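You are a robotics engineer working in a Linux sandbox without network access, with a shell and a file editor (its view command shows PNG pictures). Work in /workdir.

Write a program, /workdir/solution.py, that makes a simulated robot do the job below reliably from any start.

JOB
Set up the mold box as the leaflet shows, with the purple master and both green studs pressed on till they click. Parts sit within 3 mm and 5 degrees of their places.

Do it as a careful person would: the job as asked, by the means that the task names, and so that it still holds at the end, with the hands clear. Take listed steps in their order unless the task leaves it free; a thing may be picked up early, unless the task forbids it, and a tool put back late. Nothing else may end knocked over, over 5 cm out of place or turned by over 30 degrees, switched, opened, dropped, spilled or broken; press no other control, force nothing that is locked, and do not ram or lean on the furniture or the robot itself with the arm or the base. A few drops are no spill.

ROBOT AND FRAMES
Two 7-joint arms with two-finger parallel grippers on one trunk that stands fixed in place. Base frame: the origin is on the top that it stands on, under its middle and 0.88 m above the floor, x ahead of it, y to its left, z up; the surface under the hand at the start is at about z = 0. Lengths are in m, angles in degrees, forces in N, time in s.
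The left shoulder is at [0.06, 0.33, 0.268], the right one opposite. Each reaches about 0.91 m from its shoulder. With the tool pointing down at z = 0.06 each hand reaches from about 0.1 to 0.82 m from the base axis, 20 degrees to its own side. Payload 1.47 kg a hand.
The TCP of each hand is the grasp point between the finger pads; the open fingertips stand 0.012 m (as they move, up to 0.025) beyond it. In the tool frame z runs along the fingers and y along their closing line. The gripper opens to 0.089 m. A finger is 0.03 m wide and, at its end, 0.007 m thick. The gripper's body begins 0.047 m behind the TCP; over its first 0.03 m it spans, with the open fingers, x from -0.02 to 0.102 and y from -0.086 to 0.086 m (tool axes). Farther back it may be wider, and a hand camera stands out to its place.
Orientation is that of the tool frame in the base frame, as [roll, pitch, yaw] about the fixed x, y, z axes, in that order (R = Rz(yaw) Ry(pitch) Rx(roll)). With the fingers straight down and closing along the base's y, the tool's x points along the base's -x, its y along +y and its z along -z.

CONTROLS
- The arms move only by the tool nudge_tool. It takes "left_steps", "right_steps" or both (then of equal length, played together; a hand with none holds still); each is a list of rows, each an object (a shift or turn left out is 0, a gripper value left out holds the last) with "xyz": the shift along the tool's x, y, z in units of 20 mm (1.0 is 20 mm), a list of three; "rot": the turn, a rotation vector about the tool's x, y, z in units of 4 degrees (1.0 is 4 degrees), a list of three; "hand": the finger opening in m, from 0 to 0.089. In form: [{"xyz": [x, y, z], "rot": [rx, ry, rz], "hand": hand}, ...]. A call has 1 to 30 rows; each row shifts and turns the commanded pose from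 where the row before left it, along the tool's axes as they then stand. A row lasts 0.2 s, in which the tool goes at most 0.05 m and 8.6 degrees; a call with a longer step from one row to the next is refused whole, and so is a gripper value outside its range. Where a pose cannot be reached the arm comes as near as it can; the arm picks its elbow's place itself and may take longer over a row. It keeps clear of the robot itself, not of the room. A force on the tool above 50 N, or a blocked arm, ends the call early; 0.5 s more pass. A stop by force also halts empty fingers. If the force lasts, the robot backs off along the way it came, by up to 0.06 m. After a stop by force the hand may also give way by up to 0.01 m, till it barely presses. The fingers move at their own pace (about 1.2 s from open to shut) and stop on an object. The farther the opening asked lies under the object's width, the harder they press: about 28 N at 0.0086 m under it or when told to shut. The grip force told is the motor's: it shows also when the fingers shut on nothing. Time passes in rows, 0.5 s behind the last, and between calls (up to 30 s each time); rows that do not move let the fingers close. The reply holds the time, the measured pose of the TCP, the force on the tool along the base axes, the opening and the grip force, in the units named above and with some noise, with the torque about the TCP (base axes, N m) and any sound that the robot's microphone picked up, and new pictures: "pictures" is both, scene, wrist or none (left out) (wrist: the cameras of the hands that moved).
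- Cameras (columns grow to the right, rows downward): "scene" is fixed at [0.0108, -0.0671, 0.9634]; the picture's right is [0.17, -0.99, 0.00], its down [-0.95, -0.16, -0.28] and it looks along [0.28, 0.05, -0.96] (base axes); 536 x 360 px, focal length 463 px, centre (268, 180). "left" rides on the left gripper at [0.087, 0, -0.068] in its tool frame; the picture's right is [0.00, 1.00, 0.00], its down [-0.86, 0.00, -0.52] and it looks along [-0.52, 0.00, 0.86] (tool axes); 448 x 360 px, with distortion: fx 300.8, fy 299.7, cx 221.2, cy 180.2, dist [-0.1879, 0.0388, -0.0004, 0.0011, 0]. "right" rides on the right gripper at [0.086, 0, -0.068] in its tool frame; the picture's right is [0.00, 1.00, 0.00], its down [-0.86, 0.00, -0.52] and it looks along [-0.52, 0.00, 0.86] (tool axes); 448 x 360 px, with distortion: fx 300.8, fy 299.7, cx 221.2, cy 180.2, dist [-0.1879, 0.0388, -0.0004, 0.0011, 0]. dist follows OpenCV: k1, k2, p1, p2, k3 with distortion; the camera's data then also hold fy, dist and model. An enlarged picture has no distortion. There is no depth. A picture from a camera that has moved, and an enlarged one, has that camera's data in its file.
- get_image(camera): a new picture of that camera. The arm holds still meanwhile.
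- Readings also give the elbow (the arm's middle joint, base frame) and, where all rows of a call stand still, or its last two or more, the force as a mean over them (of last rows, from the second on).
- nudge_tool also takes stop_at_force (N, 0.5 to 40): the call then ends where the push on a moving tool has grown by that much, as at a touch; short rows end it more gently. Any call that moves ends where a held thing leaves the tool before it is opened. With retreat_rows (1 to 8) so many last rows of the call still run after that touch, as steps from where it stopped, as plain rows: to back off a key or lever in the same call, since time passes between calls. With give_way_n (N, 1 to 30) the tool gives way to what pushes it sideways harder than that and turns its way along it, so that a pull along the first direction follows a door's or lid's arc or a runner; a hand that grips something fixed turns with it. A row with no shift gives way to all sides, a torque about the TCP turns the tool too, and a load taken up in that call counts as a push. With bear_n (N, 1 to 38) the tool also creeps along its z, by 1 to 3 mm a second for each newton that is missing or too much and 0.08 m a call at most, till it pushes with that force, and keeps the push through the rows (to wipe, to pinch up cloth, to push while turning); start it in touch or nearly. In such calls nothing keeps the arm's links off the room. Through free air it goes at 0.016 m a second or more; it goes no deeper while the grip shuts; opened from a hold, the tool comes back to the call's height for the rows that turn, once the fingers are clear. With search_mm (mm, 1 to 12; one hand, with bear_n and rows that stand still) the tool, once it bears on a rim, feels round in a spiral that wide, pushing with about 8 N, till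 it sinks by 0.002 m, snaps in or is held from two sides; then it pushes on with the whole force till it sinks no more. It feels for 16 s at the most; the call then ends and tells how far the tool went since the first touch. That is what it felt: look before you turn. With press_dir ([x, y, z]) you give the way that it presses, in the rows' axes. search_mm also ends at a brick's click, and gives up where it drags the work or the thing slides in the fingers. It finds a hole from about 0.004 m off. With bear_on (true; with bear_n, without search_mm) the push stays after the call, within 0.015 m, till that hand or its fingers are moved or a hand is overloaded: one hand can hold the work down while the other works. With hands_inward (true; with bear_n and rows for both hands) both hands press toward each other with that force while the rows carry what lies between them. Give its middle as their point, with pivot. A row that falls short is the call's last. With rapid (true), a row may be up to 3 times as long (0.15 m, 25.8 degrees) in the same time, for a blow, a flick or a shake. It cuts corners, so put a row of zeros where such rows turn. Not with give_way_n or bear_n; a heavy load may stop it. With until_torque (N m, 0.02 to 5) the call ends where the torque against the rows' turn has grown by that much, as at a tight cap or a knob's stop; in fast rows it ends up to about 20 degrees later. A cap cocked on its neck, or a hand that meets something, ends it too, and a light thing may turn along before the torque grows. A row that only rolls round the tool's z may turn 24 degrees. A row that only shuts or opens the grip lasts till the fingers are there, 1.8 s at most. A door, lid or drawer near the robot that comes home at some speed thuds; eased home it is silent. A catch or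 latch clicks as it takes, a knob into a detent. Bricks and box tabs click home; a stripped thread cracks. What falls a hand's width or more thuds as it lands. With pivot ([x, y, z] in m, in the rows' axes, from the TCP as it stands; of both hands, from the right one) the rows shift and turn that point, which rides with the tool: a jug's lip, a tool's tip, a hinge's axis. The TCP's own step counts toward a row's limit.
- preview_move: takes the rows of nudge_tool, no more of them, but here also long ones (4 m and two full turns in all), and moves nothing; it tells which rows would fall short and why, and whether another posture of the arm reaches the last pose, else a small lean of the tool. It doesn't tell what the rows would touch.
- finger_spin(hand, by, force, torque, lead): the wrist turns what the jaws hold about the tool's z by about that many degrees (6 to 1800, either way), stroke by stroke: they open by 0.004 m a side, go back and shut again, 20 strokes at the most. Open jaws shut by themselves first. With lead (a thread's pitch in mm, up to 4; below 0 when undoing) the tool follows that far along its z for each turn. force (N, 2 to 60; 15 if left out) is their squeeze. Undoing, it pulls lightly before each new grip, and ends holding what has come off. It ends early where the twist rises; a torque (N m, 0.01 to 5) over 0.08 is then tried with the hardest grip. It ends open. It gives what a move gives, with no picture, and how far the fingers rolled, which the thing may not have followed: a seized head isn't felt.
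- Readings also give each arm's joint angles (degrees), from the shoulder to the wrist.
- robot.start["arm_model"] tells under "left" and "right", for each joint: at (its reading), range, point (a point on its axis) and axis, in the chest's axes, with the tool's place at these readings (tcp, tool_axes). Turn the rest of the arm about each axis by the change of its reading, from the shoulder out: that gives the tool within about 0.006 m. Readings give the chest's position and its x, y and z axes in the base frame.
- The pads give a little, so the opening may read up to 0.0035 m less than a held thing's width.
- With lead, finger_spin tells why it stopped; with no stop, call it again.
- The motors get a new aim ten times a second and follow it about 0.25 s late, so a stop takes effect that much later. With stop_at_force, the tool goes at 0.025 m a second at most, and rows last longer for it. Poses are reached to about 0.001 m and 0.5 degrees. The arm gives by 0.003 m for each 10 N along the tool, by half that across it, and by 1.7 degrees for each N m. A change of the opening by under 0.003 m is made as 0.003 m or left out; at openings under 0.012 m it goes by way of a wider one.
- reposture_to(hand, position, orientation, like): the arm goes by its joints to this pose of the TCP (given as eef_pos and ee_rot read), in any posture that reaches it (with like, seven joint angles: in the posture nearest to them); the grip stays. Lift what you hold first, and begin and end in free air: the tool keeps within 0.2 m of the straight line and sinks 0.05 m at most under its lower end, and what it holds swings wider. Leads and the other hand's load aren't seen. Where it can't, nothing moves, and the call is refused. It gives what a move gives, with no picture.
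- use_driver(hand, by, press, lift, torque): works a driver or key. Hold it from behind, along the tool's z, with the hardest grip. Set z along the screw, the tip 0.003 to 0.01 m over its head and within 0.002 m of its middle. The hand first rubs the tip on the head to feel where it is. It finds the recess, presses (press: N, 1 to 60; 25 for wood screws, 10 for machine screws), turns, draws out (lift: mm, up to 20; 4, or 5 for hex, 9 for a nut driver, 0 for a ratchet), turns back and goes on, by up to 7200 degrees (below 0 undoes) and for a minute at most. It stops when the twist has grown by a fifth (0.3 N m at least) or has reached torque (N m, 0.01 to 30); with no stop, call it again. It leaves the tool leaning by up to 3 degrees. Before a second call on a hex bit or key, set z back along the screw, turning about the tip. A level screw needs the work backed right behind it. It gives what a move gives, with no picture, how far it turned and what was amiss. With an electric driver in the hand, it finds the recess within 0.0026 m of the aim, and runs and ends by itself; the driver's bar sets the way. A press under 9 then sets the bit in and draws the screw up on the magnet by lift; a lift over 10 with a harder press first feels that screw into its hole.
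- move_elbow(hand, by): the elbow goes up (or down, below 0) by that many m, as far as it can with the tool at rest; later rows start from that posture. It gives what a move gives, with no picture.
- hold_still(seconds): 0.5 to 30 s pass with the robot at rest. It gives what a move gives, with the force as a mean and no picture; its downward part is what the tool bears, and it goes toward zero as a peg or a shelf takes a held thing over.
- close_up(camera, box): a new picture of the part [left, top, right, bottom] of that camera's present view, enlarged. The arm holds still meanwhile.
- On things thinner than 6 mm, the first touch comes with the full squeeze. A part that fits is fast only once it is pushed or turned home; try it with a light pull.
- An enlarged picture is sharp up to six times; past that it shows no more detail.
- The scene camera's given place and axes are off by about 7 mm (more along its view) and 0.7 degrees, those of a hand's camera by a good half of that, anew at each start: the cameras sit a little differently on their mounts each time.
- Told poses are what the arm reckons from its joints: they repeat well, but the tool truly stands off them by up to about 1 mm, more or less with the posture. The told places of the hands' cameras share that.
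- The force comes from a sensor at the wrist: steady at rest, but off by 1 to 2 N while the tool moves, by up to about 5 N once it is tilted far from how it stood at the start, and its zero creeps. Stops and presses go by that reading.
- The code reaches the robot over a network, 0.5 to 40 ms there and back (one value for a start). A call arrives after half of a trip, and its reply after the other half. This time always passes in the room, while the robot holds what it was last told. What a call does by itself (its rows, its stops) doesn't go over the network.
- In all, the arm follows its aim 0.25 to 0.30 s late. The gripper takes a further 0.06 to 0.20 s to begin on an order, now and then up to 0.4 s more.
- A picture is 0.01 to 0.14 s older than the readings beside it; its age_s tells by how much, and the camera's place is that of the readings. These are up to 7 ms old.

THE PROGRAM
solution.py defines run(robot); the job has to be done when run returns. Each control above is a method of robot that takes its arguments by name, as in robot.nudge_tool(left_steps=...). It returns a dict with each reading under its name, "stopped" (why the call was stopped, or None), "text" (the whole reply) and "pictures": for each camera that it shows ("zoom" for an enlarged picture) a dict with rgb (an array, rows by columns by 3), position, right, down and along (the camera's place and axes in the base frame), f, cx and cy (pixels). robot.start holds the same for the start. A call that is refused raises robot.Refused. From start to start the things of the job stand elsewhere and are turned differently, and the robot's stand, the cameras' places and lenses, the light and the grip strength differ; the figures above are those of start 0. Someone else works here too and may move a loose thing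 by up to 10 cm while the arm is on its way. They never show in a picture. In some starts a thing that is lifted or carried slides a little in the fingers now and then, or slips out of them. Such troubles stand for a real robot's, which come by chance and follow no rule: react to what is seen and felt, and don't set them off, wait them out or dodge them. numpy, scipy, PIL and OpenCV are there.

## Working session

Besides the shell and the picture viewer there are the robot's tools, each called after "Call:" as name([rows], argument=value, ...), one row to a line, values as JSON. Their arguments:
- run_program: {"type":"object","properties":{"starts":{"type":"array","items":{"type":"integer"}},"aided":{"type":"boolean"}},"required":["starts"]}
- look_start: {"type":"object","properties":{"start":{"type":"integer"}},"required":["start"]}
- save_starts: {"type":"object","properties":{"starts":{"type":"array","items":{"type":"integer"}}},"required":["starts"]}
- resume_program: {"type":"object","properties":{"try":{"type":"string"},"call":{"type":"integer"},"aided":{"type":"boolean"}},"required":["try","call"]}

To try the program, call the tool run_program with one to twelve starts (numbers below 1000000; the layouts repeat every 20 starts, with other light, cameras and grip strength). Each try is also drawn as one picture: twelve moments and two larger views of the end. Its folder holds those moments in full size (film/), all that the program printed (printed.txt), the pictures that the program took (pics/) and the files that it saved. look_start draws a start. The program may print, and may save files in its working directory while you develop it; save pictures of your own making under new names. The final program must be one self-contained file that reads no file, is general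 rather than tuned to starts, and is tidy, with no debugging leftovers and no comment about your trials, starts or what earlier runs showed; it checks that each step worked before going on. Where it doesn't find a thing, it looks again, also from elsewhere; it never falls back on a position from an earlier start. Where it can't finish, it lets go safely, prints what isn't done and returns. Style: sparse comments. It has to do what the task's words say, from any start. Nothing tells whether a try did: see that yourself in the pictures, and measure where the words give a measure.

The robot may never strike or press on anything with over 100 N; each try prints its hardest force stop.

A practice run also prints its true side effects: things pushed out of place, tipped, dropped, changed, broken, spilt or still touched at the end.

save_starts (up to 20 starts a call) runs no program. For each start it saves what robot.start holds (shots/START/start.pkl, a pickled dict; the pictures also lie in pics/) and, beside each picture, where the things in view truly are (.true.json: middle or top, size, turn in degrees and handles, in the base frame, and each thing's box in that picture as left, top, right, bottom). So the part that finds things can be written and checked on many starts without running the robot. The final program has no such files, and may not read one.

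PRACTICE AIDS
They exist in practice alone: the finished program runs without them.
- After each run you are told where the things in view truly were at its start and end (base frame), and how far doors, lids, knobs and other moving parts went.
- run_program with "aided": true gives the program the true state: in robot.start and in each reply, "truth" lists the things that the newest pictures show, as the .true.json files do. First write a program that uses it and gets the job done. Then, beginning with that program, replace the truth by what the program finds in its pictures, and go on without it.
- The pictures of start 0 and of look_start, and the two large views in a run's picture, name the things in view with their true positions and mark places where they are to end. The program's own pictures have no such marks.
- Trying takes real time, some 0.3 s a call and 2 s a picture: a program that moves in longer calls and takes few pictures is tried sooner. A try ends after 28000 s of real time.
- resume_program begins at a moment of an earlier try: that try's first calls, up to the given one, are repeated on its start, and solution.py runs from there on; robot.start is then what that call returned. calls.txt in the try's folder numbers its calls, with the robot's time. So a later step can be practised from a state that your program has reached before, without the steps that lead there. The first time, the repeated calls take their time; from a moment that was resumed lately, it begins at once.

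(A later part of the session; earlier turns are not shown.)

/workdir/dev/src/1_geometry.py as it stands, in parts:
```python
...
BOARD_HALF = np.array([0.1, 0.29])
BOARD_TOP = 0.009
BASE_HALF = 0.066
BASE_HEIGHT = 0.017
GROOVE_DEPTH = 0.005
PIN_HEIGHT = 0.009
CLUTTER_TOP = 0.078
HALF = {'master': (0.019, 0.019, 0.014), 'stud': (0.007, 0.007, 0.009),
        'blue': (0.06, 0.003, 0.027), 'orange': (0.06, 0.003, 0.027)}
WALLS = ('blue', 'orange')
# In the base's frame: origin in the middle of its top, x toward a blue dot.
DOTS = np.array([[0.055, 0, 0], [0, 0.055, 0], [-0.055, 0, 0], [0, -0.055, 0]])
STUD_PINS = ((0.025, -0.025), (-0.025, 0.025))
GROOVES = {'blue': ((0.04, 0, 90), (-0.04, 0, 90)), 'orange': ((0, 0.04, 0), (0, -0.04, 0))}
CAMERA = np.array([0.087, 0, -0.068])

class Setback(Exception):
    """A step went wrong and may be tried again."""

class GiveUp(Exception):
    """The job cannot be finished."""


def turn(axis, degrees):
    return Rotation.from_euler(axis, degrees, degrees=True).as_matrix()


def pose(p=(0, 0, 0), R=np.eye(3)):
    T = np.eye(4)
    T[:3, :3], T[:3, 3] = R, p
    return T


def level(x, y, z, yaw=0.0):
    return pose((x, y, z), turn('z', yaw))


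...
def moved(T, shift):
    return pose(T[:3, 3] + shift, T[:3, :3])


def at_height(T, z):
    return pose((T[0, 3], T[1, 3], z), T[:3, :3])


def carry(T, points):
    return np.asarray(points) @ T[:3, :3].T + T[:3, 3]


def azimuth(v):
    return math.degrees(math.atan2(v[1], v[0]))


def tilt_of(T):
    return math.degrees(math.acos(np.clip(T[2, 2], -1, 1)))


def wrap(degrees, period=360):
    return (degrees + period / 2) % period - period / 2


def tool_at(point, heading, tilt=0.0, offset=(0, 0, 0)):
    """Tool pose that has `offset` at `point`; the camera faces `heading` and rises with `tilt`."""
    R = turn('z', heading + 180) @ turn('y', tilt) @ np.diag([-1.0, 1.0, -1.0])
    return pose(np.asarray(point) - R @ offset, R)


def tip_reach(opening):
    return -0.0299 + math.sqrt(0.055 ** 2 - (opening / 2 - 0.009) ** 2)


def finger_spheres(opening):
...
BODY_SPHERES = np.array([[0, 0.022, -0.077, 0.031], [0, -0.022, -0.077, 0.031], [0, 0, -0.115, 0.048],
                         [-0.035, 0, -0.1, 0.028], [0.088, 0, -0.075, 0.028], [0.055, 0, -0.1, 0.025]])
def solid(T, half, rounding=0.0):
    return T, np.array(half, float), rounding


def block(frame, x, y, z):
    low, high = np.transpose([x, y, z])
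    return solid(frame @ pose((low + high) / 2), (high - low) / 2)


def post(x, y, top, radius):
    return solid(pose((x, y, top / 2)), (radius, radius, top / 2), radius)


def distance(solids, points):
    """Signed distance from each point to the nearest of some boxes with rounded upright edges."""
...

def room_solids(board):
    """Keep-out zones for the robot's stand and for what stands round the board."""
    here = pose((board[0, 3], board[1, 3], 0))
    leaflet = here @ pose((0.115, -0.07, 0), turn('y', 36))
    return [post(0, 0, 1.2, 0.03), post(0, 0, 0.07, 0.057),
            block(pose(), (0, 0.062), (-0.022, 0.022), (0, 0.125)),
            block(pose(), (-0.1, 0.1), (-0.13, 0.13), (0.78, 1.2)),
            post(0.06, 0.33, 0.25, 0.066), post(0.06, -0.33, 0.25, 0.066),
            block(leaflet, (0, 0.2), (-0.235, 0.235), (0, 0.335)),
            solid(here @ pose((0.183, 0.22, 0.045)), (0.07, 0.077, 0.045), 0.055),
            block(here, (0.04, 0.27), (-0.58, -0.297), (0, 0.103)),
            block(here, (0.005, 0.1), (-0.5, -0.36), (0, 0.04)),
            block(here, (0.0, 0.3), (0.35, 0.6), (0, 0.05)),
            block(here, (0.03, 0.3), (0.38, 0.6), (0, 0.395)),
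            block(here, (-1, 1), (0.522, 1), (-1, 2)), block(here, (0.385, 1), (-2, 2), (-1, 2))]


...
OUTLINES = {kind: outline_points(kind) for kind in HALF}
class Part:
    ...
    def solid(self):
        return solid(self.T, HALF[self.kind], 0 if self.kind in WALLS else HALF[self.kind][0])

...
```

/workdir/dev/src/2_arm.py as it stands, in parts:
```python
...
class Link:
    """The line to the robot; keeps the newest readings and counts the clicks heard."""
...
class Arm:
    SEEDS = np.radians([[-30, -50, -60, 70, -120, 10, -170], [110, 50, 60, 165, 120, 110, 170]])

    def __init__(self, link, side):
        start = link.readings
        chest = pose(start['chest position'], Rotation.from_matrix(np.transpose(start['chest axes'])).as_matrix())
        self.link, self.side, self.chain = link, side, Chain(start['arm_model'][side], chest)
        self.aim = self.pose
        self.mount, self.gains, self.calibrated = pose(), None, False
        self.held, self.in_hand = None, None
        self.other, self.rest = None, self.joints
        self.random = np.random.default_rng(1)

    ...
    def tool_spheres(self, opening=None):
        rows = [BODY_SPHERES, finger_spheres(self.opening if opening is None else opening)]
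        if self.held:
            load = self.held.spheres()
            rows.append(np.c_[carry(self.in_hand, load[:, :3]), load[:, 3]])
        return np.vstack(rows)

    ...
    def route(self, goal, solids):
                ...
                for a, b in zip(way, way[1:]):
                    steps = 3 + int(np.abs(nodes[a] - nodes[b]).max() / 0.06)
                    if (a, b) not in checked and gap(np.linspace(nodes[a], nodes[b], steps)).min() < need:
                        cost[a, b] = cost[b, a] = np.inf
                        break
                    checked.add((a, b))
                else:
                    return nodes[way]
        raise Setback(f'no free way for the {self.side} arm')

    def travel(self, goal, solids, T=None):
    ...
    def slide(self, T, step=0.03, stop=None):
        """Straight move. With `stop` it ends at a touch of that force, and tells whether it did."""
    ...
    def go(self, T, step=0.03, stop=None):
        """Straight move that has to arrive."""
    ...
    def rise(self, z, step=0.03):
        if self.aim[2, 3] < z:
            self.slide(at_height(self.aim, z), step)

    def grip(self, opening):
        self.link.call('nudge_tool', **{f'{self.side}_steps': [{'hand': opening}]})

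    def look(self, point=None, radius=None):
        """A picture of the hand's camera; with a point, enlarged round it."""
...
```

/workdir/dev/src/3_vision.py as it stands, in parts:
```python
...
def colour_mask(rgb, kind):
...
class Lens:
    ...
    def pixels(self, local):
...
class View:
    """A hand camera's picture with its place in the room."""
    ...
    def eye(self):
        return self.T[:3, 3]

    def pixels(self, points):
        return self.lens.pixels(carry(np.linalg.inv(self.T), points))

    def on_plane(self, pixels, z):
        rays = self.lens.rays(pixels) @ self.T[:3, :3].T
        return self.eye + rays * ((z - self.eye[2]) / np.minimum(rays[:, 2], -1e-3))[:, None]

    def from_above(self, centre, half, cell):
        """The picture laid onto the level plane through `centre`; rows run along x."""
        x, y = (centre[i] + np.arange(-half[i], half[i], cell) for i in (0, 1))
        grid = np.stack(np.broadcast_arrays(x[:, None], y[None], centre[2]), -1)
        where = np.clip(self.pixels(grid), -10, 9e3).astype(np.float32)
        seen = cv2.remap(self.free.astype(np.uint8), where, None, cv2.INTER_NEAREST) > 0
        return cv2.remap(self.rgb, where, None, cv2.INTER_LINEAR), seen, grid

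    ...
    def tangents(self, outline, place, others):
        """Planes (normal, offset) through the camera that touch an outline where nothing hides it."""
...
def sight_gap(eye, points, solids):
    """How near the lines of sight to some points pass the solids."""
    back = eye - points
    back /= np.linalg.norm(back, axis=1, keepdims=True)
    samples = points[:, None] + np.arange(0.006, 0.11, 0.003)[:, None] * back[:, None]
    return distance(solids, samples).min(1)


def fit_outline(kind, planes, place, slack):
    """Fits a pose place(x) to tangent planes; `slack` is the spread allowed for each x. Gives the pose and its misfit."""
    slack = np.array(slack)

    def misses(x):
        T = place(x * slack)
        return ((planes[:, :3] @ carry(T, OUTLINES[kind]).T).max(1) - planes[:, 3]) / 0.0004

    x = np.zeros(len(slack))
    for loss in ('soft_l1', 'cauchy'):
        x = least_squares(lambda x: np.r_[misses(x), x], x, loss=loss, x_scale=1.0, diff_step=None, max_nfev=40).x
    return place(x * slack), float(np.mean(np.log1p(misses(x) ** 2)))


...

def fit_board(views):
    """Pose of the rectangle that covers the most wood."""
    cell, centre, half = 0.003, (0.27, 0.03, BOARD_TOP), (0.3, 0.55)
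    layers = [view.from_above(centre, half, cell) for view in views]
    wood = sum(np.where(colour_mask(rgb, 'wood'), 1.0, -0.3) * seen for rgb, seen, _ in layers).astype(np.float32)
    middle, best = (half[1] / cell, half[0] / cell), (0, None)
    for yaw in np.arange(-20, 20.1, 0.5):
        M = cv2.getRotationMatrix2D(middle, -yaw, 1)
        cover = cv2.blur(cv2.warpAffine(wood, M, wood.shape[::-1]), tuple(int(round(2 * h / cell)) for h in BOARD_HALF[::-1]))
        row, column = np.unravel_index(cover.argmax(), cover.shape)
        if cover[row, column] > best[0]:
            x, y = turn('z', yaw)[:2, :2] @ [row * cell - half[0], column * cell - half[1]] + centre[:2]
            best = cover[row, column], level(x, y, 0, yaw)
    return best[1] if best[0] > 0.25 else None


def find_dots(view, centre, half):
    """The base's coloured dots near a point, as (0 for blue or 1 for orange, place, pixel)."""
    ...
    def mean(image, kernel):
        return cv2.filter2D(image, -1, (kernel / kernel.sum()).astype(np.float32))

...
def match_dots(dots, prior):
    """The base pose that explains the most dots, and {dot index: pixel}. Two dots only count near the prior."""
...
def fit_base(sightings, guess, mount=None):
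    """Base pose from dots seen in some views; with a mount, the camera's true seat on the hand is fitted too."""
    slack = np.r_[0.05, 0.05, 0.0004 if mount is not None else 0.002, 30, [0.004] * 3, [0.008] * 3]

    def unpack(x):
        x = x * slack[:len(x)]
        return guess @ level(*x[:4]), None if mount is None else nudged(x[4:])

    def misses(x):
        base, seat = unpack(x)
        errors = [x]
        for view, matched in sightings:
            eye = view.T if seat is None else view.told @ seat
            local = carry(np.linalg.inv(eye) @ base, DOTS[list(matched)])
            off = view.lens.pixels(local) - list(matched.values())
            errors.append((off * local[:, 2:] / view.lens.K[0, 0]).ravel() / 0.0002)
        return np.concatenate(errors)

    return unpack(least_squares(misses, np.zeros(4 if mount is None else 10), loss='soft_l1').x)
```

```bash
cd /workdir/dev/src
python3 - <<'E'
import re
s=open('2_arm.py').read()
s=s.replace("""        self.other, self.rest = None, self.joints
""","""        self.other = None
""")
s=s.replace("""    SEEDS = np.radians([[-30, -50, -60, 70, -120, 10, -170], [110, 50, 60, 165, 120, 110, 170]])
""","""    SEEDS = np.radians([[-30, -50, -60, 70, -120, 10, -170], [110, 50, 60, 165, 120, 110, 170]])
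    REST = np.radians([0, -30, 0, 108, 0, 112, -150])
""")
open('2_arm.py','w').write(s)
E
cat > 4_bench.py <<'E'
class Bench:
    """What is known of the work place, and the moves that look at it."""

    def __init__(self, robot):
        self.link = Link(robot)
        self.arms = left, right = Arm(self.link, 'left'), Arm(self.link, 'right')
        left.other, right.other = right, left
        self.arm = right
        self.board, self.base = None, None
        self.parts, self.cleats = [], []

    def loose(self, kind):
        return [part for part in self.parts if part.kind == kind and part.seat is None and part is not self.arm.held]

    def room(self):
        return STAND + ([] if self.board is None else room_solids(self.board))

    def airspace(self):
        return self.room() + [block(pose(), (-2, 2), (-2, 2), (-1, CLUTTER_TOP))]

    def things(self, without=None):
        solids = [part.solid() for part in self.parts if part is not without and part is not self.arm.held]
        solids += self.cleats
        if self.base is not None:
            solids.append(block(self.base, (-BASE_HALF, BASE_HALF), (-BASE_HALF, BASE_HALF), (-BASE_HEIGHT, 0)))
            solids += [solid(self.base @ pose((x, y, 0)), (0.004, 0.004, PIN_HEIGHT), 0.004) for x, y in ((0, 0), *STUD_PINS)]
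        return solids

    def obstacles(self, without=None):
        board = [] if self.board is None else [solid(self.board, (*BOARD_HALF, BOARD_TOP))]
        return self.room() + self.things(without) + board + [block(pose(), (-2, 2), (-2, 2), (-1, 0))]

    def lift(self, arm):
        """Raises a hand, with what it holds, above everything on the board."""
        spheres = arm.tool_spheres()
        lowest = np.min(carry(arm.aim, spheres[:, :3])[:, 2] - spheres[:, 3])
        if lowest < CLUTTER_TOP + 0.004:
            arm.rise(arm.aim[2, 3] + CLUTTER_TOP + 0.012 - lowest, 0.012)

    def park(self, arm):
        if np.abs(arm.joints - arm.REST).max() > 0.3:
            self.lift(arm)
            arm.travel(arm.REST, self.airspace())

    def reach(self, options, arms=None):
        """Takes the fittest arm to the start of the best of some (path, bonus) and tells which that is."""
        paths, bonus = [path for path, _ in options], np.array([extra for _, extra in options])
        choices = []
        for arm in (arms or self.arms) if options else ():
            postures, merit = arm.postures(paths, self.obstacles(), arm.REST)
            own_side = np.clip(paths[0][0][1, 3] / 0.1, -1, 1) * (1 if arm.side == 'left' else -1)
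            merit = merit + bonus + 0.15 * own_side + 0.1 * (arm is self.arm)
            choices += [(merit[i], i, arm, postures[i]) for i in np.flatnonzero(np.isfinite(merit))]
        problem = Unreachable('out of reach')
        for _, i, arm, q in sorted(choices, key=lambda choice: -choice[0])[:3]:
            if self.board is not None:
                self.park(arm.other)
            self.lift(arm)
            self.arm = arm
            try:
                arm.travel(q, self.airspace(), paths[i][0])
                return i
            except Unreachable as error:
                problem = error
        raise problem

    def overview(self, x, y, height=0.36, arms=None):
        self.reach([([tool_at((x, y, height), heading, tilt, CAMERA)], 0.4 * (heading % 180 == 0) + tilt / 60)
                    for heading in (0, 180, 90, -90) for tilt in (12, 25)], arms)
        return self.arm.look()

    def in_front(self, point):
        x, y = point[:2] - self.board[:2, 3]
        return x < 0.125 and -0.44 < y < 0.5

    def note_parts(self, view):
        """Adds the loose parts that a wide picture shows and forgets those that are gone from their places."""
        for kind, half in HALF.items():
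            found = []
            for place, area, outline in view.blobs(kind, BOARD_TOP + half[2]):
                if not self.in_front(place):
                    continue
                if kind not in WALLS:
                    if 0.3 < area / (4 * half[0] * half[2]) < 3:
                        found.append(pose(place))
                elif area > 4e-4:
                    T, misfit = fit_wall(kind, view, outline, place)
                    if misfit < 1.2:
                        found.append(T)
            for part in [part for part in self.parts if part.kind == kind]:
                gaps = [np.linalg.norm(T[:2, 3] - part.p[:2]) for T in found]
                if gaps and min(gaps) < 0.02:
                    found.pop(int(np.argmin(gaps)))
                elif part in self.loose(kind) and view.shows(part.p, self.things(part)) and not view.tinted(part.p, kind):
                    self.parts.remove(part)
            self.parts += [Part(kind, T) for T in found]

    def note_base(self, view, near=None):
        """Updates the base from a picture and gives the dots found, if any."""
        prior = self.base if near is None else near
        z = BOARD_TOP + BASE_HEIGHT if prior is None else prior[2, 3]
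        windows = [(np.r_[view.eye[:2], z], 0.28)]
        if prior is not None:
            windows.insert(0, (prior[:3, 3], 0.085))
        for centre, half in windows:
            dots = [dot for dot in find_dots(view, centre, half) if dot[1][0] < self.board[0, 3] + 0.135]
            guess, matched = match_dots(dots, prior)
            if matched:
                self.place_base(fit_base([(view, matched)], guess)[0])
                return matched
        return None

    def place_base(self, T):
        for part in self.parts:
            if part.seat is not None:
                part.T = T @ part.seat
        self.base = T

    def scan(self, x, y, arms=None):
        view = self.overview(*carry(self.board, (x, y, 0))[:2], arms=arms)
        self.note_parts(view)
        if self.base is None:
            self.note_base(view)
        return view

    def search(self, found, near=None):
        """Looks over the table, place by place, until `found` holds."""
        spots = [(0, 0), (0, 0.22), (0, -0.22), (-0.08, 0.11), (-0.08, -0.11), (0.04, 0.11), (0.04, -0.11),
                 (-0.05, 0.32), (-0.05, -0.34), (0.03, 0.29), (0.03, -0.3)]
        if near is not None:
            spots.sort(key=lambda spot: np.linalg.norm(carry(self.board, (*spot, 0))[:2] - near[:2]))
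        for spot in spots:
            if found():
                break
            try:
                self.scan(*spot)
            except Unreachable:
                continue
        return bool(found())

    def survey(self):
        left, right = self.arms
        views = []
        for x, y in ((0.25, -0.06), (0.2, -0.15), (0.3, -0.12)):
            views.append(self.overview(x, y, 0.46, [right]))
            self.board = fit_board(views)
            if self.board is not None:
                break
        else:
            raise GiveUp('the board was not found')
        self.note_base(views[-1])
        views += [self.scan(0, -0.22), self.scan(0, 0.22)]
        better = fit_board(views)
        self.board = self.board if better is None else better
        self.cleats = [solid(at_height(part.T, 0.01), (0.031, 0.0095, 0.01)) for part in self.parts if part.kind in WALLS]

    def need_base(self, near=None):
        if not self.search(lambda: self.base is not None, near):
            raise GiveUp('the base was not found')

    def measure_base(self):
        view = self.arm.look()
        if not self.note_base(view):
            raise Setback('the base is not where it was')
        return view

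    def calibrate(self, arm):
        """Finds how the camera truly sits on the hand, from the base's dots seen from all sides."""
        sightings = []
        for k, z in enumerate((0.125, 0.125, 0.125, 0.125, 0.23, 0.23)):
            before = self.base
            side = (180, 90, 0, -90, 0, 180)[k]
            try:
                self.reach([([tool_at((*before[:2, 3], z), side + d)], -abs(d) / 60) for d in (0, -20, 20, -40, 40)], [arm])
            except Unreachable:
                continue
            view = arm.look()
            matched = self.note_base(view)
            if not matched or (sightings and np.abs(self.base - before).max() > 0.05):
                raise Setback('the base is not where it was')
            sightings.append((view, matched))
        if len(sightings) < 4:
            raise Setback('too few views of the base')
        base, mount, misfit = fit_base(sightings, at_height(self.base, BOARD_TOP + BASE_HEIGHT), arm.mount)
        if misfit > 0.001:
            raise Setback('the base moved while it was measured')
        arm.mount, arm.calibrated = mount, True
        self.place_base(base)

    def outline(self, part, radius=None):
        """Tangent planes of a part from where the hand stands."""
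        view = self.arm.look(part.p, radius or 0.018 + max(HALF[part.kind]))
        blobs = [blob for blob in view.blobs(part.kind, part.p[2]) if blob[1] > HALF[part.kind][1] * HALF[part.kind][2]]
        place, _, outline = min(blobs, key=lambda blob: np.linalg.norm(blob[0] - part.p), default=(None, None, None))
        if place is not None and np.linalg.norm(place - part.p) < 0.018:
            planes = view.tangents(outline, place, self.things(part))
            if len(planes) > 14:
                return planes, place
        self.parts.remove(part)
        self.note_parts(self.arm.look())
        raise Setback(f'the {NAMES[part.kind]} is not where it was')

    def inspect(self, part):
        """Measures the full pose of the master or a stud from two sides."""
        planes, used, arms = [], [], None
        radius = HALF[part.kind][0]
        rim = part.p + np.array([(radius * math.cos(a), radius * math.sin(a), 0) for a in np.arange(0, 6, 0.78)])
        for _ in range(2):
            headings = [h for h in range(0, 360, 15) if all(abs(wrap(h - u)) >= 75 for u in used)]
            hovers = [tool_at((*part.p[:2], max(0.125, part.p[2] + 0.085)), h) for h in headings]
            shown = [np.mean(sight_gap(carry(T, CAMERA), rim, self.things(part)) > 0.002) for T in hovers]
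            used.append(headings[self.reach([([T], 2 * share) for T, share in zip(hovers, shown)], arms)])
            arms = [self.arm]
            seen, place = self.outline(part)
            part.T = pose(place, part.T[:3, :3])
            planes.append(seen)
        starts = [np.eye(3), turn('x', 180)] + [turn('yz', (90, a)) for a in range(0, 360, 45)]
        part.T, misfit = fit_round(part.kind, np.vstack(planes), part.p, starts)[0]
        if misfit > 1.5:
            self.parts.remove(part)
            raise Setback(f'that was no {NAMES[part.kind]}')
        part.T = settled(part, self.base)


E
cat > 5_job.py <<'E'
class Job(Bench):
    """Handles the parts."""

    def pick(self, part, ways):
        """Takes a part from above. A way is (heading, where along the tool's x the part is to sit, bonus)."""
        tip = part.bottom + TIP_HEIGHT[part.kind]
        near = [s for s in self.obstacles(part) if distance([s], np.array([[*part.p[:2], 1.0]]))[0] < 1.2]
        near = [s for s in near if s[0][2, 3] + np.abs(s[0][2, :3]) @ s[1] > tip - 0.001]
        grasps = []
        for heading, offset, bonus in ways:
            width = np.ptp(carry(part.T, OUTLINES[part.kind]) @ turn('z', heading)[:, 1])
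            T = tool_at((*part.p[:2], tip + tip_reach(width)), heading, 0, (offset, 0, 0))
            for spare in (0.018, 0.011, 0.006):
                spheres = np.vstack([BODY_SPHERES, finger_spheres(width + spare)])
                gap = np.min(distance(near, carry(T, spheres[:, :3])) - spheres[:, 3])
                if gap > 0.003 or (spare < 0.01 and gap > 0.0005):
                    grasps.append((bonus + min(gap, 0.008) / 0.02 + 20 * spare, T, width, width + spare))
                    break
        grasps = sorted(grasps, key=lambda grasp: -grasp[0])[:24]
        hover = max(0.125, grasps[0][1][2, 3] + (0.09 if part.kind in WALLS else 0.035)) if grasps else 0
        _, T, width, opening = grasps[self.reach([([at_height(T, hover), T], bonus) for bonus, T, _, _ in grasps])]
        arm = self.arm
        arm.grip(max(opening, 0.014))
        before = part.T
        self.refine(part)
        T = part.T @ np.linalg.inv(before) @ T
        arm.go(at_height(T, hover - 0.01))
        arm.go(T, 0.005, stop=5)
        arm.grip(0)
        if abs(arm.opening - width) > 0.0035:
            arm.grip(opening)
            raise Setback(f'the fingers missed the {NAMES[part.kind]}')
        arm.held, arm.in_hand = part, between_pads(part.kind, np.linalg.inv(arm.pose) @ part.T)
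        return opening

    def refine(self, part):
        """A last look at a part that rests as it did, from where the hand stands."""
        planes, _ = self.outline(part)
        start = part.T
        turning = 5 if tilt_of(start) > 45 or part.kind in WALLS else 1e-3
        T, misfit = fit_outline(part.kind, planes, lambda x: pose(start[:3, 3] + (x[0], x[1], 0), turn('z', x[2]) @ start[:3, :3]),
                                (0.01, 0.01, turning))
        part.T = T
        if misfit > 1.5 or np.linalg.norm(T[:3, 3] - start[:3, 3]) > 0.012:
            raise Setback(f'the {NAMES[part.kind]} does not lie as it did')

    def tool_for(self, T):
        return T @ np.linalg.inv(self.arm.in_hand)

    def let_go(self, spare=0.012):
        arm = self.arm
        part, opening = arm.held, arm.opening
        part.T = arm.pose @ arm.in_hand
        arm.held = None
        arm.grip(min(0.089, opening + spare))

    def set_down(self, places, tilts, force=2.5):
        """Puts the held part down at the best of some (point, heading, bonus), with the tool tilted."""
        arm, options = self.arm, []
        part, spheres = arm.held, arm.tool_spheres(arm.opening + 0.016)
        for (point, heading, bonus), (tilt, extra) in itertools.product(places, tilts):
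            T = tool_at(point, heading, tilt, arm.in_hand[:3, 3])
            T = moved(T, (0, 0, point[2] - carry(T @ arm.in_hand, OUTLINES[part.kind])[:, 2].min()))
            lowest = np.min(carry(T, spheres[:, :3])[:, 2] - spheres[:, 3])
            options.append(([moved(T, (0, 0, max(0.02, CLUTTER_TOP + 0.012 - lowest))), T], bonus + extra))
        T = options[self.reach(options, [arm])][0][1]
        arm.go(moved(T, (0, 0, 0.007)), 0.005, stop=6)
        if not arm.slide(moved(T, (0, 0, -0.012)), 0.001, stop=force):
            raise Setback(f'nothing bore the {NAMES[part.kind]}')
        self.let_go(0.016)
        self.lift(arm)

    def free_spots(self, part, count=4):
        """The clearest places on the board."""
        grid = np.array([(x, y, BOARD_TOP) for x in np.arange(-0.06, 0.041, 0.02) for y in np.arange(-0.16, 0.161, 0.02)])
        spots = carry(self.board, grid)
        gap = distance(self.things(part) + self.room(), spots + (0, 0, 0.01))
        gap = np.minimum(gap, 0.1 - np.abs(grid[:, 0]))
        merit = np.minimum(gap, 0.055) / 0.02 - 2 * np.linalg.norm(spots - part.p, axis=1)
        return [(spots[i], merit[i]) for i in np.argsort(-merit)[:count]]

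    def turn_up(self, part):
        """One move that brings the master or a stud nearer to upright, or to where that can be done."""
        tilt, toward = tilt_of(part.T), azimuth(part.T[:3, 2])
        stand = [other for other in self.parts if other.kind == 'master' and other.seat is not None]
        try:
            if part.kind == 'stud' and abs(tilt - 90) < 20:
                self.pick(part, [(toward, -0.005, 0)])
                self.lift(self.arm)
                top = stand[0].p + (0, 0, HALF['master'][2])
                self.set_down([(top + turn('z', h) @ (0.003, 0, 0), h, 0) for h in range(0, 360, 20)], [(75, 0), (68, -0.5)])
                part.T = pose(top + (0, 0, HALF['stud'][2]))
                return
            if tilt > 45:
                self.pick(part, [(toward, -0.004, 0)])
                self.lift(self.arm)
                self.set_down([(spot, h, merit) for spot, merit in self.free_spots(part) for h in range(0, 360, 45)],
                              [(65, 0), (56, -0.3)])
                return
        except Unreachable:
            if self.arm.held:
                raise
        self.shift(part)

    def shift(self, part):
        """Carries the master or a stud to a clear place, with its top toward the robot."""
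        toward = azimuth(part.T[:3, 2])
        turns = (0, 180, 90, -90) if part.kind == 'stud' and tilt_of(part.T) > 45 else range(0, 360, 15)
        self.pick(part, [(toward + d, offset, 0.5 * abs(math.cos(math.radians(d))) - 40 * abs(offset))
                         for d in turns for offset in (0, -0.005, 0.005, -0.009, 0.009)])
        self.lift(self.arm)
        axis = self.arm.in_hand[:3, 2]
        heading = 180 + math.degrees(math.atan2(axis[1], axis[0]))
        self.set_down([(spot, heading + d, merit - abs(d) / 200) for spot, merit in self.free_spots(part)
                       for d in (0, -45, 45, -90, 90)], [(0, 0)])

    def centre_base(self):
        """Draws an overhanging base onto the board, so that it cannot tip under a push."""
        local = carry(np.linalg.inv(self.board), self.base[:3, 3])[:2]
        need = np.clip(local, 0.05 - BOARD_HALF, BOARD_HALF - 0.05) - local
        if np.linalg.norm(need) < 0.006:
            return
        need *= min(1, 0.042 / np.linalg.norm(need))
        shift = self.board[:3, :2] @ need
        crowned = any(part.seat is not None for part in self.parts)
        width, tip = (0.038, 0.014) if crowned else (0.008, 0.002)

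        def grasp(heading):
            return tool_at(self.base[:3, 3] + (0, 0, tip + tip_reach(width)), heading)

        headings = [azimuth(shift) + d for d in (90, -90, 60, -60, 120, -120)]
        heading = headings[self.reach([([at_height(grasp(h), 0.125), grasp(h), moved(grasp(h), shift)], 0.3 * (i < 2))
                                       for i, h in enumerate(headings)])]
        arm = self.arm
        arm.grip(width + 0.014)
        self.confirm_base()
        arm.go(at_height(grasp(heading), 0.11))
        arm.go(grasp(heading), 0.005, stop=5)
        arm.grip(0)
        if abs(arm.opening - width) < 0.003:
            arm.slide(moved(arm.aim, shift), 0.003, stop=15)
            self.place_base(moved(self.base, arm.pose[:3, 3] - grasp(heading)[:3, 3]))
        arm.grip(width + 0.014)
        arm.rise(0.125)
        self.measure_base()

    def confirm_base(self):
        before = self.base
        view = self.measure_base()
        if np.linalg.norm(self.base[:3, 3] - before[:3, 3]) > 0.012 or np.abs(self.base - before).max() > 0.15:
            raise Setback('the base has moved')
        return view

    def lower_into(self, T, free_height, steps, force):
        """Lowers the held part toward the tool pose T, feeling sideways by `steps` where it sticks."""
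        arm = self.arm
        arm.go(moved(T, (0, 0, free_height + 0.004)), 0.005, stop=5)
        for step in steps:
            goal = T @ pose((*step, 0))
            arm.slide(at_height(goal, arm.aim[2, 3]))
            arm.slide(moved(goal, (0, 0, -0.006)), 0.0015, stop=force)
            if arm.pose[2, 3] < T[2, 3] + 0.0035:
                return True
            arm.rise(arm.pose[2, 3] + 0.003)
        return False

    def put_on_pin(self, part, seat):
        """Carries the upright master or stud onto its pin."""
        if part.kind == 'master':
            self.pick(part, [(h, 0, 0) for h in range(0, 360, 15)])
            headings = range(0, 360, 30)
        else:
            outward = azimuth(self.base[:3, :3] @ seat[:3, 3])
            if part.bottom > 0.045:
                self.pick(part, [(outward, -0.004, 0.1), (outward + 180, 0.004, 0)])
            else:
                self.pick(part, [(h, offset, 0) for h in range(0, 360, 15) for offset in (-0.004, 0.004)])
            headings = [outward + (0 if self.arm.in_hand[0, 3] < 0 else 180)]
        arm = self.arm

        def target(heading):
            return tool_at((self.base @ seat)[:3, 3], heading, 0, arm.in_hand[:3, 3])

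        hover = CLUTTER_TOP + 0.016 + arm.in_hand[2, 3] + HALF[part.kind][2]
        self.lift(arm)
        heading = headings[self.reach([([at_height(target(h), hover), target(h)], 0) for h in headings], [arm])]
        self.confirm_base()
        arm.go(at_height(target(heading), hover - 0.004))
        if not self.lower_into(target(heading), PIN_HEIGHT, RINGS, 6):
            raise Setback(f'the {NAMES[part.kind]} did not go onto its pin')
        self.let_go(0.009)
        return heading, arm.in_hand[0, 3]

    def press_home(self, part, seat, heading, offset):
        """Presses on a part's top with shut fingers until it clicks."""
        arm, clicks = self.arm, self.link.clicks
        top = (self.base @ seat)[:3, 3] + (0, 0, HALF[part.kind][2])
        T = tool_at(top, heading, 0, (offset, 0, tip_reach(0)))
        arm.go(moved(T, (0, 0, 0.014)), 0.01)
        arm.grip(0)
        if not arm.slide(moved(T, (0, 0, -0.004)), 0.002, stop=4):
            raise Setback(f'the {NAMES[part.kind]} is not on its pin')
        for preload in (0, 0.005, 0.008):
            if preload:
                arm.slide(moved(arm.aim, (0, 0, -preload)), 0.002)
            arm.slide(moved(arm.aim, (0, 0, -0.03)), 0.001, stop=34)
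            if self.link.clicks > clicks:
                break
        height = arm.pose[2, 3] - T[2, 3]
        self.lift(arm)
        if self.link.clicks == clicks or height > 0.003:
            raise Setback(f'the {NAMES[part.kind]} did not click')
        part.T, part.seat = self.base @ seat, seat

    def nearest_loose(self, kind):
        if not self.search(lambda: self.loose(kind), self.arm.pose[:3, 3]):
            raise GiveUp(f'no loose {NAMES[kind]} was found')
        return min(self.loose(kind), key=lambda part: np.linalg.norm(part.p - self.base[:3, 3]))

    def fit_on_pin(self, kind, spot):
        seat = pose((*spot, HALF[kind][2]))
        self.centre_base()
        for _ in range(6):
            part = self.nearest_loose(kind)
            self.inspect(part)
            if tilt_of(part.T) < 8:
                return self.press_home(part, seat, *self.put_on_pin(part, seat))
            self.turn_up(part)
        raise Setback(f'the {NAMES[kind]} could not be stood up')

    def fit_wall(self, kind, groove):
        seat = level(groove[0], groove[1], HALF[kind][2] - GROOVE_DEPTH, groove[2])
        self.centre_base()
        part = self.nearest_loose(kind)
        along = azimuth(part.T[:3, 0])
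        self.pick(part, [(along, 0, 0), (along + 180, 0, 0)])
        arm = self.arm
        self.lift(arm)

        def target(flip):
            return self.tool_for(self.base @ seat @ level(0, 0, 0, flip))

        hover = arm.aim[2, 3]
        flip = 180 * self.reach([([at_height(target(flip), hover), target(flip)], 0) for flip in (0, 180)], [arm])
        self.confirm_base()
        arm.go(at_height(target(flip), hover - 0.002))
        free = GROOVE_DEPTH if kind == 'blue' else 2 * HALF[kind][2]
        if not self.lower_into(target(flip), free, RINGS, 7):
            raise Setback(f'the {NAMES[kind]} did not go into its groove')
        self.let_go(0.01)
        part.T, part.seat = self.base @ seat, seat
        arm.rise(0.16, 0.012)

    def recover(self):
        arm = self.arm
        if arm.held and arm.opening < 0.003:
            self.parts.remove(arm.held)
            arm.held = None
        self.lift(arm)
        if arm.held:
            raise GiveUp('holding')

    def attempt(self, step, *arguments):
        for _ in range(6):
            try:
                return step(*arguments)
            except Setback as setback:
                print('Trying again:', setback)
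                self.recover()
        raise GiveUp('too many setbacks')

    def prepare(self, arm):
        self.need_base()
        self.calibrate(arm)

    def work(self):
        self.attempt(self.survey)
        for arm in self.arms:
            self.attempt(self.prepare, arm)
        self.attempt(self.fit_on_pin, 'master', (0, 0))
        for spot in STUD_PINS:
            self.attempt(self.fit_on_pin, 'stud', spot)
        for kind in WALLS:
            for groove in GROOVES[kind]:
                self.attempt(self.fit_wall, kind, groove)


def run(robot):
    job = Job(robot)
    try:
        job.work()
        print('The mold box is set up.')
    except GiveUp as reason:
        print('Not done:', reason)
E
python3 - <<'E'
s=open('1_geometry.py').read()
s=s.replace("""WALLS = ('blue', 'orange')
""","""WALLS = ('blue', 'orange')
NAMES = {'master': 'master', 'stud': 'stud', 'blue': 'blue wall', 'orange': 'orange wall'}
TIP_HEIGHT = {'master': 0.012, 'stud': 0.0025, 'blue': 0.036, 'orange': 0.036}
RINGS = [(0, 0)] + [(r * math.cos(a), r * math.sin(a)) for r, n in ((0.001, 6), (0.002, 10))
                    for a in np.linspace(0, 2 * np.pi, n, endpoint=False)]
""")
s=s.replace('''class GiveUp(''','''class Unreachable(Setback):
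    """No safe posture or way was found; nothing has moved."""


class GiveUp(''')
s=s.replace('''def room_solids(board):
    """Keep-out zones for the robot's stand and for what stands round the board."""''','''STAND = [post(0, 0, 1.2, 0.03), post(0, 0, 0.07, 0.057), block(pose(), (0, 0.062), (-0.022, 0.022), (0, 0.125)),
         block(pose(), (-0.1, 0.1), (-0.13, 0.13), (0.78, 1.2)), post(0.06, 0.33, 0.25, 0.066), post(0.06, -0.33, 0.25, 0.066)]


def room_solids(board):
    """Keep-out zones for the leaflet, the machines and the walls round the board."""''')
s=s.replace('''    return [post(0, 0, 1.2, 0.03), post(0, 0, 0.07, 0.057),
            block(pose(), (0, 0.062), (-0.022, 0.022), (0, 0.125)),
            block(pose(), (-0.1, 0.1), (-0.13, 0.13), (0.78, 1.2)),
            post(0.06, 0.33, 0.25, 0.066), post(0.06, -0.33, 0.25, 0.066),
            block(leaflet''','''    return [block(leaflet''')
s+='''def settled(part, base):
    """A measured pose, with the tilt and height that the part's support leaves it."""
    tilt, toward = tilt_of(part.T), azimuth(part.T[:3, 2])
    for plain in (0, 90, 180):
        if abs(tilt - plain) < 9:
            tilt = plain
    rested = Part(part.kind, pose(part.p, turn('yz', (tilt, toward))))
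    top = BOARD_TOP + BASE_HEIGHT if base is None else base[2, 3]
    miss = min((z - rested.bottom for z in (0, BOARD_TOP, top, top + 2 * HALF['master'][2])), key=abs)
    return moved(rested.T, (0, 0, miss if abs(miss) < 0.003 else 0))


def between_pads(kind, T):
    """A part's pose in the tool's frame once the pads have centred and squared it."""
    axis = T[:3, 1] if kind in WALLS else T[:3, 2]
    if kind in WALLS or abs(axis[1]) > 0.7:
        wanted = np.array([0, np.sign(axis[1]), 0])
    else:
        wanted = axis * (1, 0, 1) / math.hypot(axis[0], axis[2])
    return pose(T[:3, 3] * (1, 0, 1), Rotation.from_rotvec(np.cross(axis, wanted)).as_matrix() @ T[:3, :3])


'''
open('1_geometry.py','w').write(s)
s=open('2_arm.py').read()
s=s.replace("raise Setback(f'no free way","raise Unreachable(f'no free way")
open('2_arm.py','w').write(s)
s=open('3_vision.py').read()
s=s.replace('''    def from_above(''','''    def shows(self, point, solids):
        u, v = np.round(self.pixels(point)).astype(int)
        patch = self.free[max(v - 8, 0):max(v + 9, 0), max(u - 8, 0):max(u + 9, 0)]
        return patch.size == 289 and patch.all() and sight_gap(self.eye, point[None], solids)[0] > 0.003

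    def tinted(self, point, kind):
        u, v = np.round(self.pixels(point)).astype(int)
        return colour_mask(self.rgb[v - 8:v + 9, u - 8:u + 9], kind).sum() > 10

    def from_above(''')
s=s.replace('''def fit_board(''','''def fit_wall(kind, view, outline, place):
    """Pose of a wall that stands on the board."""
    ground = view.on_plane(outline, place[2])[:, :2]
    along = azimuth(np.linalg.svd(ground - ground.mean(0), full_matrices=False)[2][0])
    planes = view.tangents(outline, place, [])
    if len(planes) < 40:
        return None, np.inf
    return fit_outline(kind, planes, lambda x: level(place[0] + x[0], place[1] + x[1], place[2], along + x[2]), (0.02, 0.02, 20))


def fit_board(''')
s=s.replace('''    return unpack(least_squares(misses, np.zeros(4 if mount is None else 10), loss='soft_l1').x)
''','''    fit = least_squares(misses, np.zeros(4 if mount is None else 10), loss='soft_l1')
    return *unpack(fit.x), 0.0002 * np.sqrt(np.mean(fit.fun[len(fit.x):] ** 2))
''')
s=s.replace("x = least_squares(lambda x: np.r_[misses(x), x], x, loss=loss, x_scale=1.0, diff_step=None, max_nfev=40).x","x = least_squares(lambda x: np.r_[misses(x), x], x, loss=loss, max_nfev=40).x")
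open('3_vision.py','w').write(s)
E
cat > ../tail.py <<'E'


# ======== development tail ========
import pickle, time, traceback, sys
np.set_printoptions(precision=4, suppress=True, linewidth=200)
DEV = dict(views=[], truth={}, calls=0, t0=time.process_time(), job=None, tag='')
TN = {'master': 'paperweight master', 'stud': 'locating stud', 'blue': 'blue wall', 'orange': 'orange wall', 'base': 'grooved base'}
def _near(kind, p):
    c = [t for t in DEV['truth'].get('now', []) if t['name'] == TN[kind]]
    if not c: return 'no truth'
    t = min(c, key=lambda t: np.linalg.norm(np.array(t['centre'])[:2] - p[:2]))
    e = (p - t['centre']) * 1000
    if kind == 'base': e[2] -= 4
    return 'err %s true %s yaw %d tilt %d' % (e.round(1), t['centre'], t['yaw'], t['tilt'])
_call = Link.call
def call(self, name, **kw):
    DEV['calls'] += 1
    r = _call(self, name, **kw)
    if 'truth' in r and r.get('pictures'): DEV['truth']['now'] = r['truth']
    ex = [l[:170] for l in r['text'].split('\n') if l and not l.startswith(('left', 'right', 'chest', 'clock', 'truth', 'picture', 'scene', 'zoom'))]
    if ex and name not in ('get_image', 'close_up'): print('      #%d' % DEV['calls'], name, ex)
    if r.get('pictures'): DEV['pic'] = list(r['pictures'].values())[0]
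    return r
Link.call = call
_vinit = View.__init__
def vinit(self, picture, arm):
    _vinit(self, picture, arm)
    p = dict(picture); p['png'] = cv2.imencode('.png', p.pop('rgb'))[1].tobytes()
    j = DEV['job']
    DEV['views'].append(dict(pic=p, call=DEV['calls'], side=arm.side, tool=arm.pose, opening=arm.opening, mount=arm.mount, gains=arm.gains, truth=DEV['truth'].get('now'),
        held=arm.held.kind if arm.held else None, in_hand=arm.in_hand, tag=[f.name for f in traceback.extract_stack()[-7:-2]], base=j.base, board=j.board, parts=[(q.kind, q.T, q.seat) for q in j.parts]))
View.__init__ = vinit
def _wrap(cls, name, after=None, before=None):
    f = getattr(cls, name)
    def g(self, *a, **k):
        if before: before(self, *a, **k)
        r = f(self, *a, **k)
        if after: after(self, r, *a, **k)
        return r
    setattr(cls, name, g)
def _pp(part): return '%s %s tilt %.0f az %.0f | %s' % (part.kind, part.p, tilt_of(part.T), azimuth(part.T[:3, 0 if part.kind in WALLS else 2]), _near(part.kind, part.p))
_fo = fit_outline
def fit_outline(*a):
    r = _fo(*a); DEV['misfit'] = r[1]; DEV['n'] = len(a[1]); return r
_fr = fit_round
def fit_round(*a):
    r = _fr(*a); print('    fits', [(round(m, 2), int(tilt_of(T)), int(azimuth(T[:3, 2]))) for T, m in r[:10]][::2], 'n', len(a[1]), 'z', r[0][0][2, 3].round(4)); return r
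_fb = fit_base
def fit_base(*a):
    r = _fb(*a); DEV['bfit'] = (r[2], [len(m) for _, m in a[0]]); return r
_wrap(Bench, 'survey', lambda s, r: print('survey board', s.board[:2, 3], round(azimuth(s.board[:3, 0]), 1), 'base', None if s.base is None else s.base[:3, 3], [(p.kind, p.p.round(3).tolist()) for p in s.parts]))
_wrap(Bench, 'calibrate', lambda s, r, arm: print('calibrated', arm.side, (arm.mount[:3, 3] * 1000).round(1), Rotation.from_matrix(arm.mount[:3, :3]).as_rotvec(degrees=True).round(2), DEV['bfit'], _near('base', s.base[:3, 3])))
_wrap(Bench, 'measure_base', lambda s, r: print('  base', s.base[:3, 3], round(azimuth(s.base[:3, 0]), 1), '%.2f' % (DEV['bfit'][0] * 1000), DEV['bfit'][1], _near('base', s.base[:3, 3])))
_wrap(Bench, 'inspect', lambda s, r, p: print('  inspect', s.arm.side, _pp(p)))
_wrap(Job, 'refine', lambda s, r, p: print('  refine %.2f n%d' % (DEV['misfit'], DEV['n']), _pp(p)))
_wrap(Job, 'pick', lambda s, r, p, *a, **k: print('  picked #%d' % DEV['calls'], s.arm.side, 'head %.0f' % azimuth(s.arm.pose[:3, 0]), 'w', s.arm.opening, 'in_hand', s.arm.in_hand[:3, 3], 'q', np.degrees(s.arm.joints).round()))
_wrap(Job, 'let_go', None, lambda s, *a, **k: print('  let go #%d' % DEV['calls'], s.arm.pose[:3, 3], 'part', (s.arm.pose @ s.arm.in_hand)[:3, 3], 'head %.0f' % azimuth(s.arm.pose[:3, 0]), 'q', np.degrees(s.arm.joints).round()))
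_wrap(Job, 'attempt', None, lambda s, step, *a: print('STEP #%d' % DEV['calls'], step.__name__, [x for x in a if not isinstance(x, Arm)], 't=%.0f cpu=%.0f' % (s.link.readings['clock'], time.process_time() - DEV['t0'])))
def _sl(s, r, T, step=0.03, stop=None):
    if r: print('      touch', stop, 'at', ((s.pose[:3, 3] - T[:3, 3]) * 1000).round(1))
_wrap(Arm, 'slide', _sl)
_jinit = Bench.__init__
def jinit(self, robot):
    DEV['job'] = self; _jinit(self, robot)
Bench.__init__ = jinit
_run = run
def run(robot):
    try:
        _run(robot)
    except Exception:
        traceback.print_exc(file=sys.stdout)
    print('END calls', DEV['calls'], 'views', len(DEV['views']), 'cpu %.0f' % (time.process_time() - DEV['t0']))
    pickle.dump(DEV['views'], open('views.pkl', 'wb'))
E
cat > ../build.sh <<'E'
#!/bin/bash
cd /workdir/dev
cat src/*.py > main.py
if [ "$1" = final ]; then cp main.py ../solution.py; else cat main.py tail.py $1 > ../solution.py; fi
python3 -m pyflakes main.py 2>/dev/null; python3 -c "import ast;ast.parse(open('/workdir/solution.py').read())"; wc -l main.py
E
chmod +x ../build.sh; ../build.sh; python3 -c "import pyflakes"
```

```text
1228 main.pyTraceback (most recent call last):
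  File "<string>", line 1, in <module>
    import pyflakes
ModuleNotFoundError: No module named 'pyflakes'
```

Call:
run_program(starts=[0], aided=true)

```text
start 0: the program ran to its end; ended at 78 s after 55 calls; force stops 0; side effects: mb master is still touched; picture: runs/009_start0/film.png
truly, at the start (base frame, m): grooved base middle [0.288, 0.028, 0.022], turned -92.0 degrees; blue wall middle [0.261, 0.284, 0.036], turned -2.0 degrees; orange wall middle [0.281, -0.166, 0.036], turned -2.0 degrees; blue wall middle [0.259, 0.224, 0.036], turned -2.0 degrees; orange wall middle [0.279, -0.226, 0.036], turned -2.0 degrees; paperweight master middle [0.179, -0.002, 0.023], turned -149.0 degrees; locating stud middle [0.21, 0.152, 0.016], turned 177.0 degrees; locating stud middle [0.341, -0.079, 0.016], turned -3.0 degrees; paint shaker rubber cup middle [0.453, 0.23, 0.082], slid to -0.0 (shut 0.0, open 0.004); paint shaker plug middle [0.673, 0.15, 0.24], turned -90.0 degrees; paint shaker middle [0.453, 0.23, 0.035], turned -90.0 degrees; paint shaker cord middle [0.627, 0.167, 0.062]; mold box leaflet middle [0.495, -0.06, 0.133], turned -90.0 degrees; resin stirrer head middle [0.396, 0.45, 0.299], slid to 0.0 (shut 0.0, open 0.11); ultraviolet lamp middle [0.418, -0.42, 0.048], turned -90.0 degrees; resin stirrer paddle middle [0.348, 0.45, 0.184], turned to 0.0 degrees (shut 0.0, open 360.0)
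truly, at the end (base frame, m): grooved base middle [0.288, 0.028, 0.022], turned -92.0 degrees; blue wall middle [0.261, 0.284, 0.036], turned -2.0 degrees; orange wall middle [0.281, -0.166, 0.036], turned -2.0 degrees; blue wall middle [0.259, 0.224, 0.036], turned -2.0 degrees; orange wall middle [0.279, -0.226, 0.036], turned -2.0 degrees; paperweight master middle [0.302, 0.042, 0.265], turned 161.0 degrees; locating stud middle [0.21, 0.151, 0.016], turned -93.0 degrees; locating stud middle [0.341, -0.081, 0.016], turned -94.0 degrees; resin stirrer head middle [0.396, 0.45, 0.299], slid to 0.0 (shut 0.0, open 0.11); mold making board middle [0.273, 0.029, 0.01], turned -92.0 degrees; mold box leaflet middle [0.495, -0.06, 0.133], turned -90.0 degrees; resin stirrer paddle middle [0.348, 0.45, 0.184], turned to 0.0 degrees (shut 0.0, open 360.0); paint shaker rubber cup middle [0.453, 0.23, 0.082], slid to -0.0 (shut 0.0, open 0.004); paint shaker middle [0.453, 0.23, 0.035], turned -90.0 degrees; resin stirrer plug middle [0.673, 0.35, 0.24], turned -90.0 degrees; paint shaker cord middle [0.627, 0.167, 0.062]
truly, parts that move: paint shaker rubber cup slides from 0 (shut) to 4 (open) mm: -0 at the start, -0 to -0 on the way, -0 at the end; resin stirrer head slides from 0 (shut) to 110 (open) mm: 0 at the start, 0 to 0 on the way, 0 at the end; resin stirrer paddle turns from 0 (shut) to 360 (open) degrees: 0 at the start, 0 to 0 on the way, 0 at the end; resin stirrer power switch turns from 0 (shut) to 40 (open) degrees: -0 at the start, -0 to -0 on the way, -0 at the end; ultraviolet lamp tray slides from 0 (shut) to 130 (open) mm: 0 at the start, 0 to 0 on the way, 0 at the end; ultraviolet lamp start button slides from 0 (shut) to 3 (open) mm: -0 at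 the start, -0 to -0 on the way, -0 at the end; resin bench first stack first drawer slides from 0 (shut) to 380 (open) mm: 0 at the start, 0 to 0 on the way, 0 at the end
STEP #0 g [] t=0 cpu=0
survey board [0.2731 0.0319] -2.0 base [0.2859 0.0333 0.0272] [('master', [0.178, 0.006, 0.023]), ('stud', [0.34, -0.075, 0.018]), ('stud', [0.209, 0.157, 0.018])]
STEP #10 prepare [] t=12 cpu=1
calibrated left [-0.8 -0.4  2.8] [-0.07 -0.95  1.35] (np.float64(0.00012545586652676032), [4, 4, 4, 4, 4, 4]) err [-1.   0.6  0. ] true [0.288, 0.028, 0.022] yaw -92 tilt 0
STEP #25 prepare [] t=34 cpu=2
calibrated right [ 0.9 -1.4  0.1] [-0.41 -0.78 -0.24] (np.float64(0.00013202998395743997), [4, 4, 4, 4, 4, 4]) err [0.1 0.2 0. ] true [0.288, 0.028, 0.022] yaw -92 tilt 0
STEP #41 fit_on_pin ['master', (0, 0)] t=56 cpu=3
    fits [(0.28, 178, -65), (1.41, 70, -154), (1.43, 72, -163), (1.49, 105, -53), (1.52, 107, 9)] n 96 z 0.0177
  inspect right master [ 0.1794 -0.0024  0.0177] tilt 180 az -66 | err [ 0.4 -0.4 -5.3] true [0.179, -0.002, 0.023] yaw -149 tilt 0
  refine 1.19 n48 master [ 0.1793 -0.0023  0.0177] tilt 180 az -65 | err [ 0.3 -0.3 -5.3] true [0.179, -0.002, 0.023] yaw -149 tilt 0
  picked #52 right head -65 w 0.0375 in_hand [-0.004  -0.      0.0219] q [ 62.  -0.   8. 155.  -0.  26. 135.]
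Trying again: reposture_to was refused: it found no way there; nothing moved
Not done: holding
END calls 55 views 18 cpu 4
```

```bash
cd /workdir; cat > dev/off.py <<'E'
import sys, pickle, types, glob
sys.path.insert(0,'/workdir/dev')
from main import *
np.set_printoptions(precision=4, suppress=True, linewidth=200)
def load(run):
    out=[]
    f=glob.glob(f'/workdir/runs/{run}*/views.pkl')[0]
    for d in pickle.load(open(f,'rb')):
        p=dict(d['pic']); p['rgb']=cv2.imdecode(np.frombuffer(p['png'],np.uint8),1)
        arm=types.SimpleNamespace(pose=d['tool'],opening=d['opening'],mount=d['mount'],gains=d['gains'],side=d['side'])
        v=View(p,arm); v.d=d; v.raw=p['rgb']; out.append(v)
    return out
def draw(v, kinds=('master','stud','blue','orange'), fits=()):
    im=np.clip(v.rgb,0,255).astype(np.uint8).copy()
    im[~v.free]//=2
    for k in kinds:
        cs=cv2.findContours(colour_mask(v.rgb,k).astype(np.uint8),cv2.RETR_EXTERNAL,cv2.CHAIN_APPROX_NONE)[0]
        cv2.drawContours(im,cs,-1,(255,255,0),1)
    for k,T in fits:
        h=cv2.convexHull((v.pixels(carry(T,OUTLINES[k]))*16).astype(np.int32)); cv2.polylines(im,[h],True,(255,0,0),1,cv2.LINE_AA,4)
    return im
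def sheet(ims, cols, out, labels=None, rot=True, scale=1):
    ims=[np.ascontiguousarray(i[::-1,::-1] if rot else i) for i in ims]
    H=max(i.shape[0] for i in ims); W=max(i.shape[1] for i in ims)
    S=np.zeros((H*((len(ims)+cols-1)//cols),W*cols,3),np.uint8)
    for n,i in enumerate(ims):
        if labels: cv2.putText(i,str(labels[n]),(3,14),cv2.FONT_HERSHEY_SIMPLEX,0.5,(0,255,255),1)
        S[n//cols*H:n//cols*H+i.shape[0],n%cols*W:n%cols*W+i.shape[1]]=i
    if scale!=1: S=cv2.resize(S,None,fx=scale,fy=scale,interpolation=cv2.INTER_AREA)
    cv2.imwrite(out,S[...,::-1])
E
python3 - <<'E'
import sys; sys.path.insert(0,'/workdir/dev')
from off import *
V=load('009')
sheet([draw(v) for v in V[:3]+V[-3:]],3,'/workdir/v/a.png',[v.d['call'] for v in V[:3]+V[-3:]])
for v in V[1:3]:
    for k in WALLS:
        for place,area,outline in v.blobs(k,0.036):
            if area>4e-4: print(k,place,area,len(v.tangents(outline,place,[])),fit_wall(k,v,outline,place))
E
tail -5 runs/009_start0/calls.txt
```

```text
blue [0.2842 0.2268 0.036 ] 0.0005148010181337167 48 (array([[ 0.974 ,  0.2264,  0.    ,  0.3014],
       [-0.2264,  0.974 , -0.    ,  0.2174],
       [-0.    ,  0.    ,  1.    ,  0.036 ],
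       [ 0.    ,  0.    ,  0.    ,  1.    ]]), 4.99647728113025)
blue [0.2597 0.2912 0.036 ] 0.0010191641512670713 48 (array([[ 0.9984,  0.0558,  0.    ,  0.2579],
       [-0.0558,  0.9984, -0.    ,  0.2896],
       [-0.    ,  0.    ,  1.    ,  0.036 ],
       [ 0.    ,  0.    ,  0.    ,  1.    ]]), 2.2762645287036034)
50 68.2 s nudge_tool
51 72.0 s nudge_tool
52 73.4 s nudge_tool
53 75.6 s nudge_tool
54 77.6 s reposture_to
```

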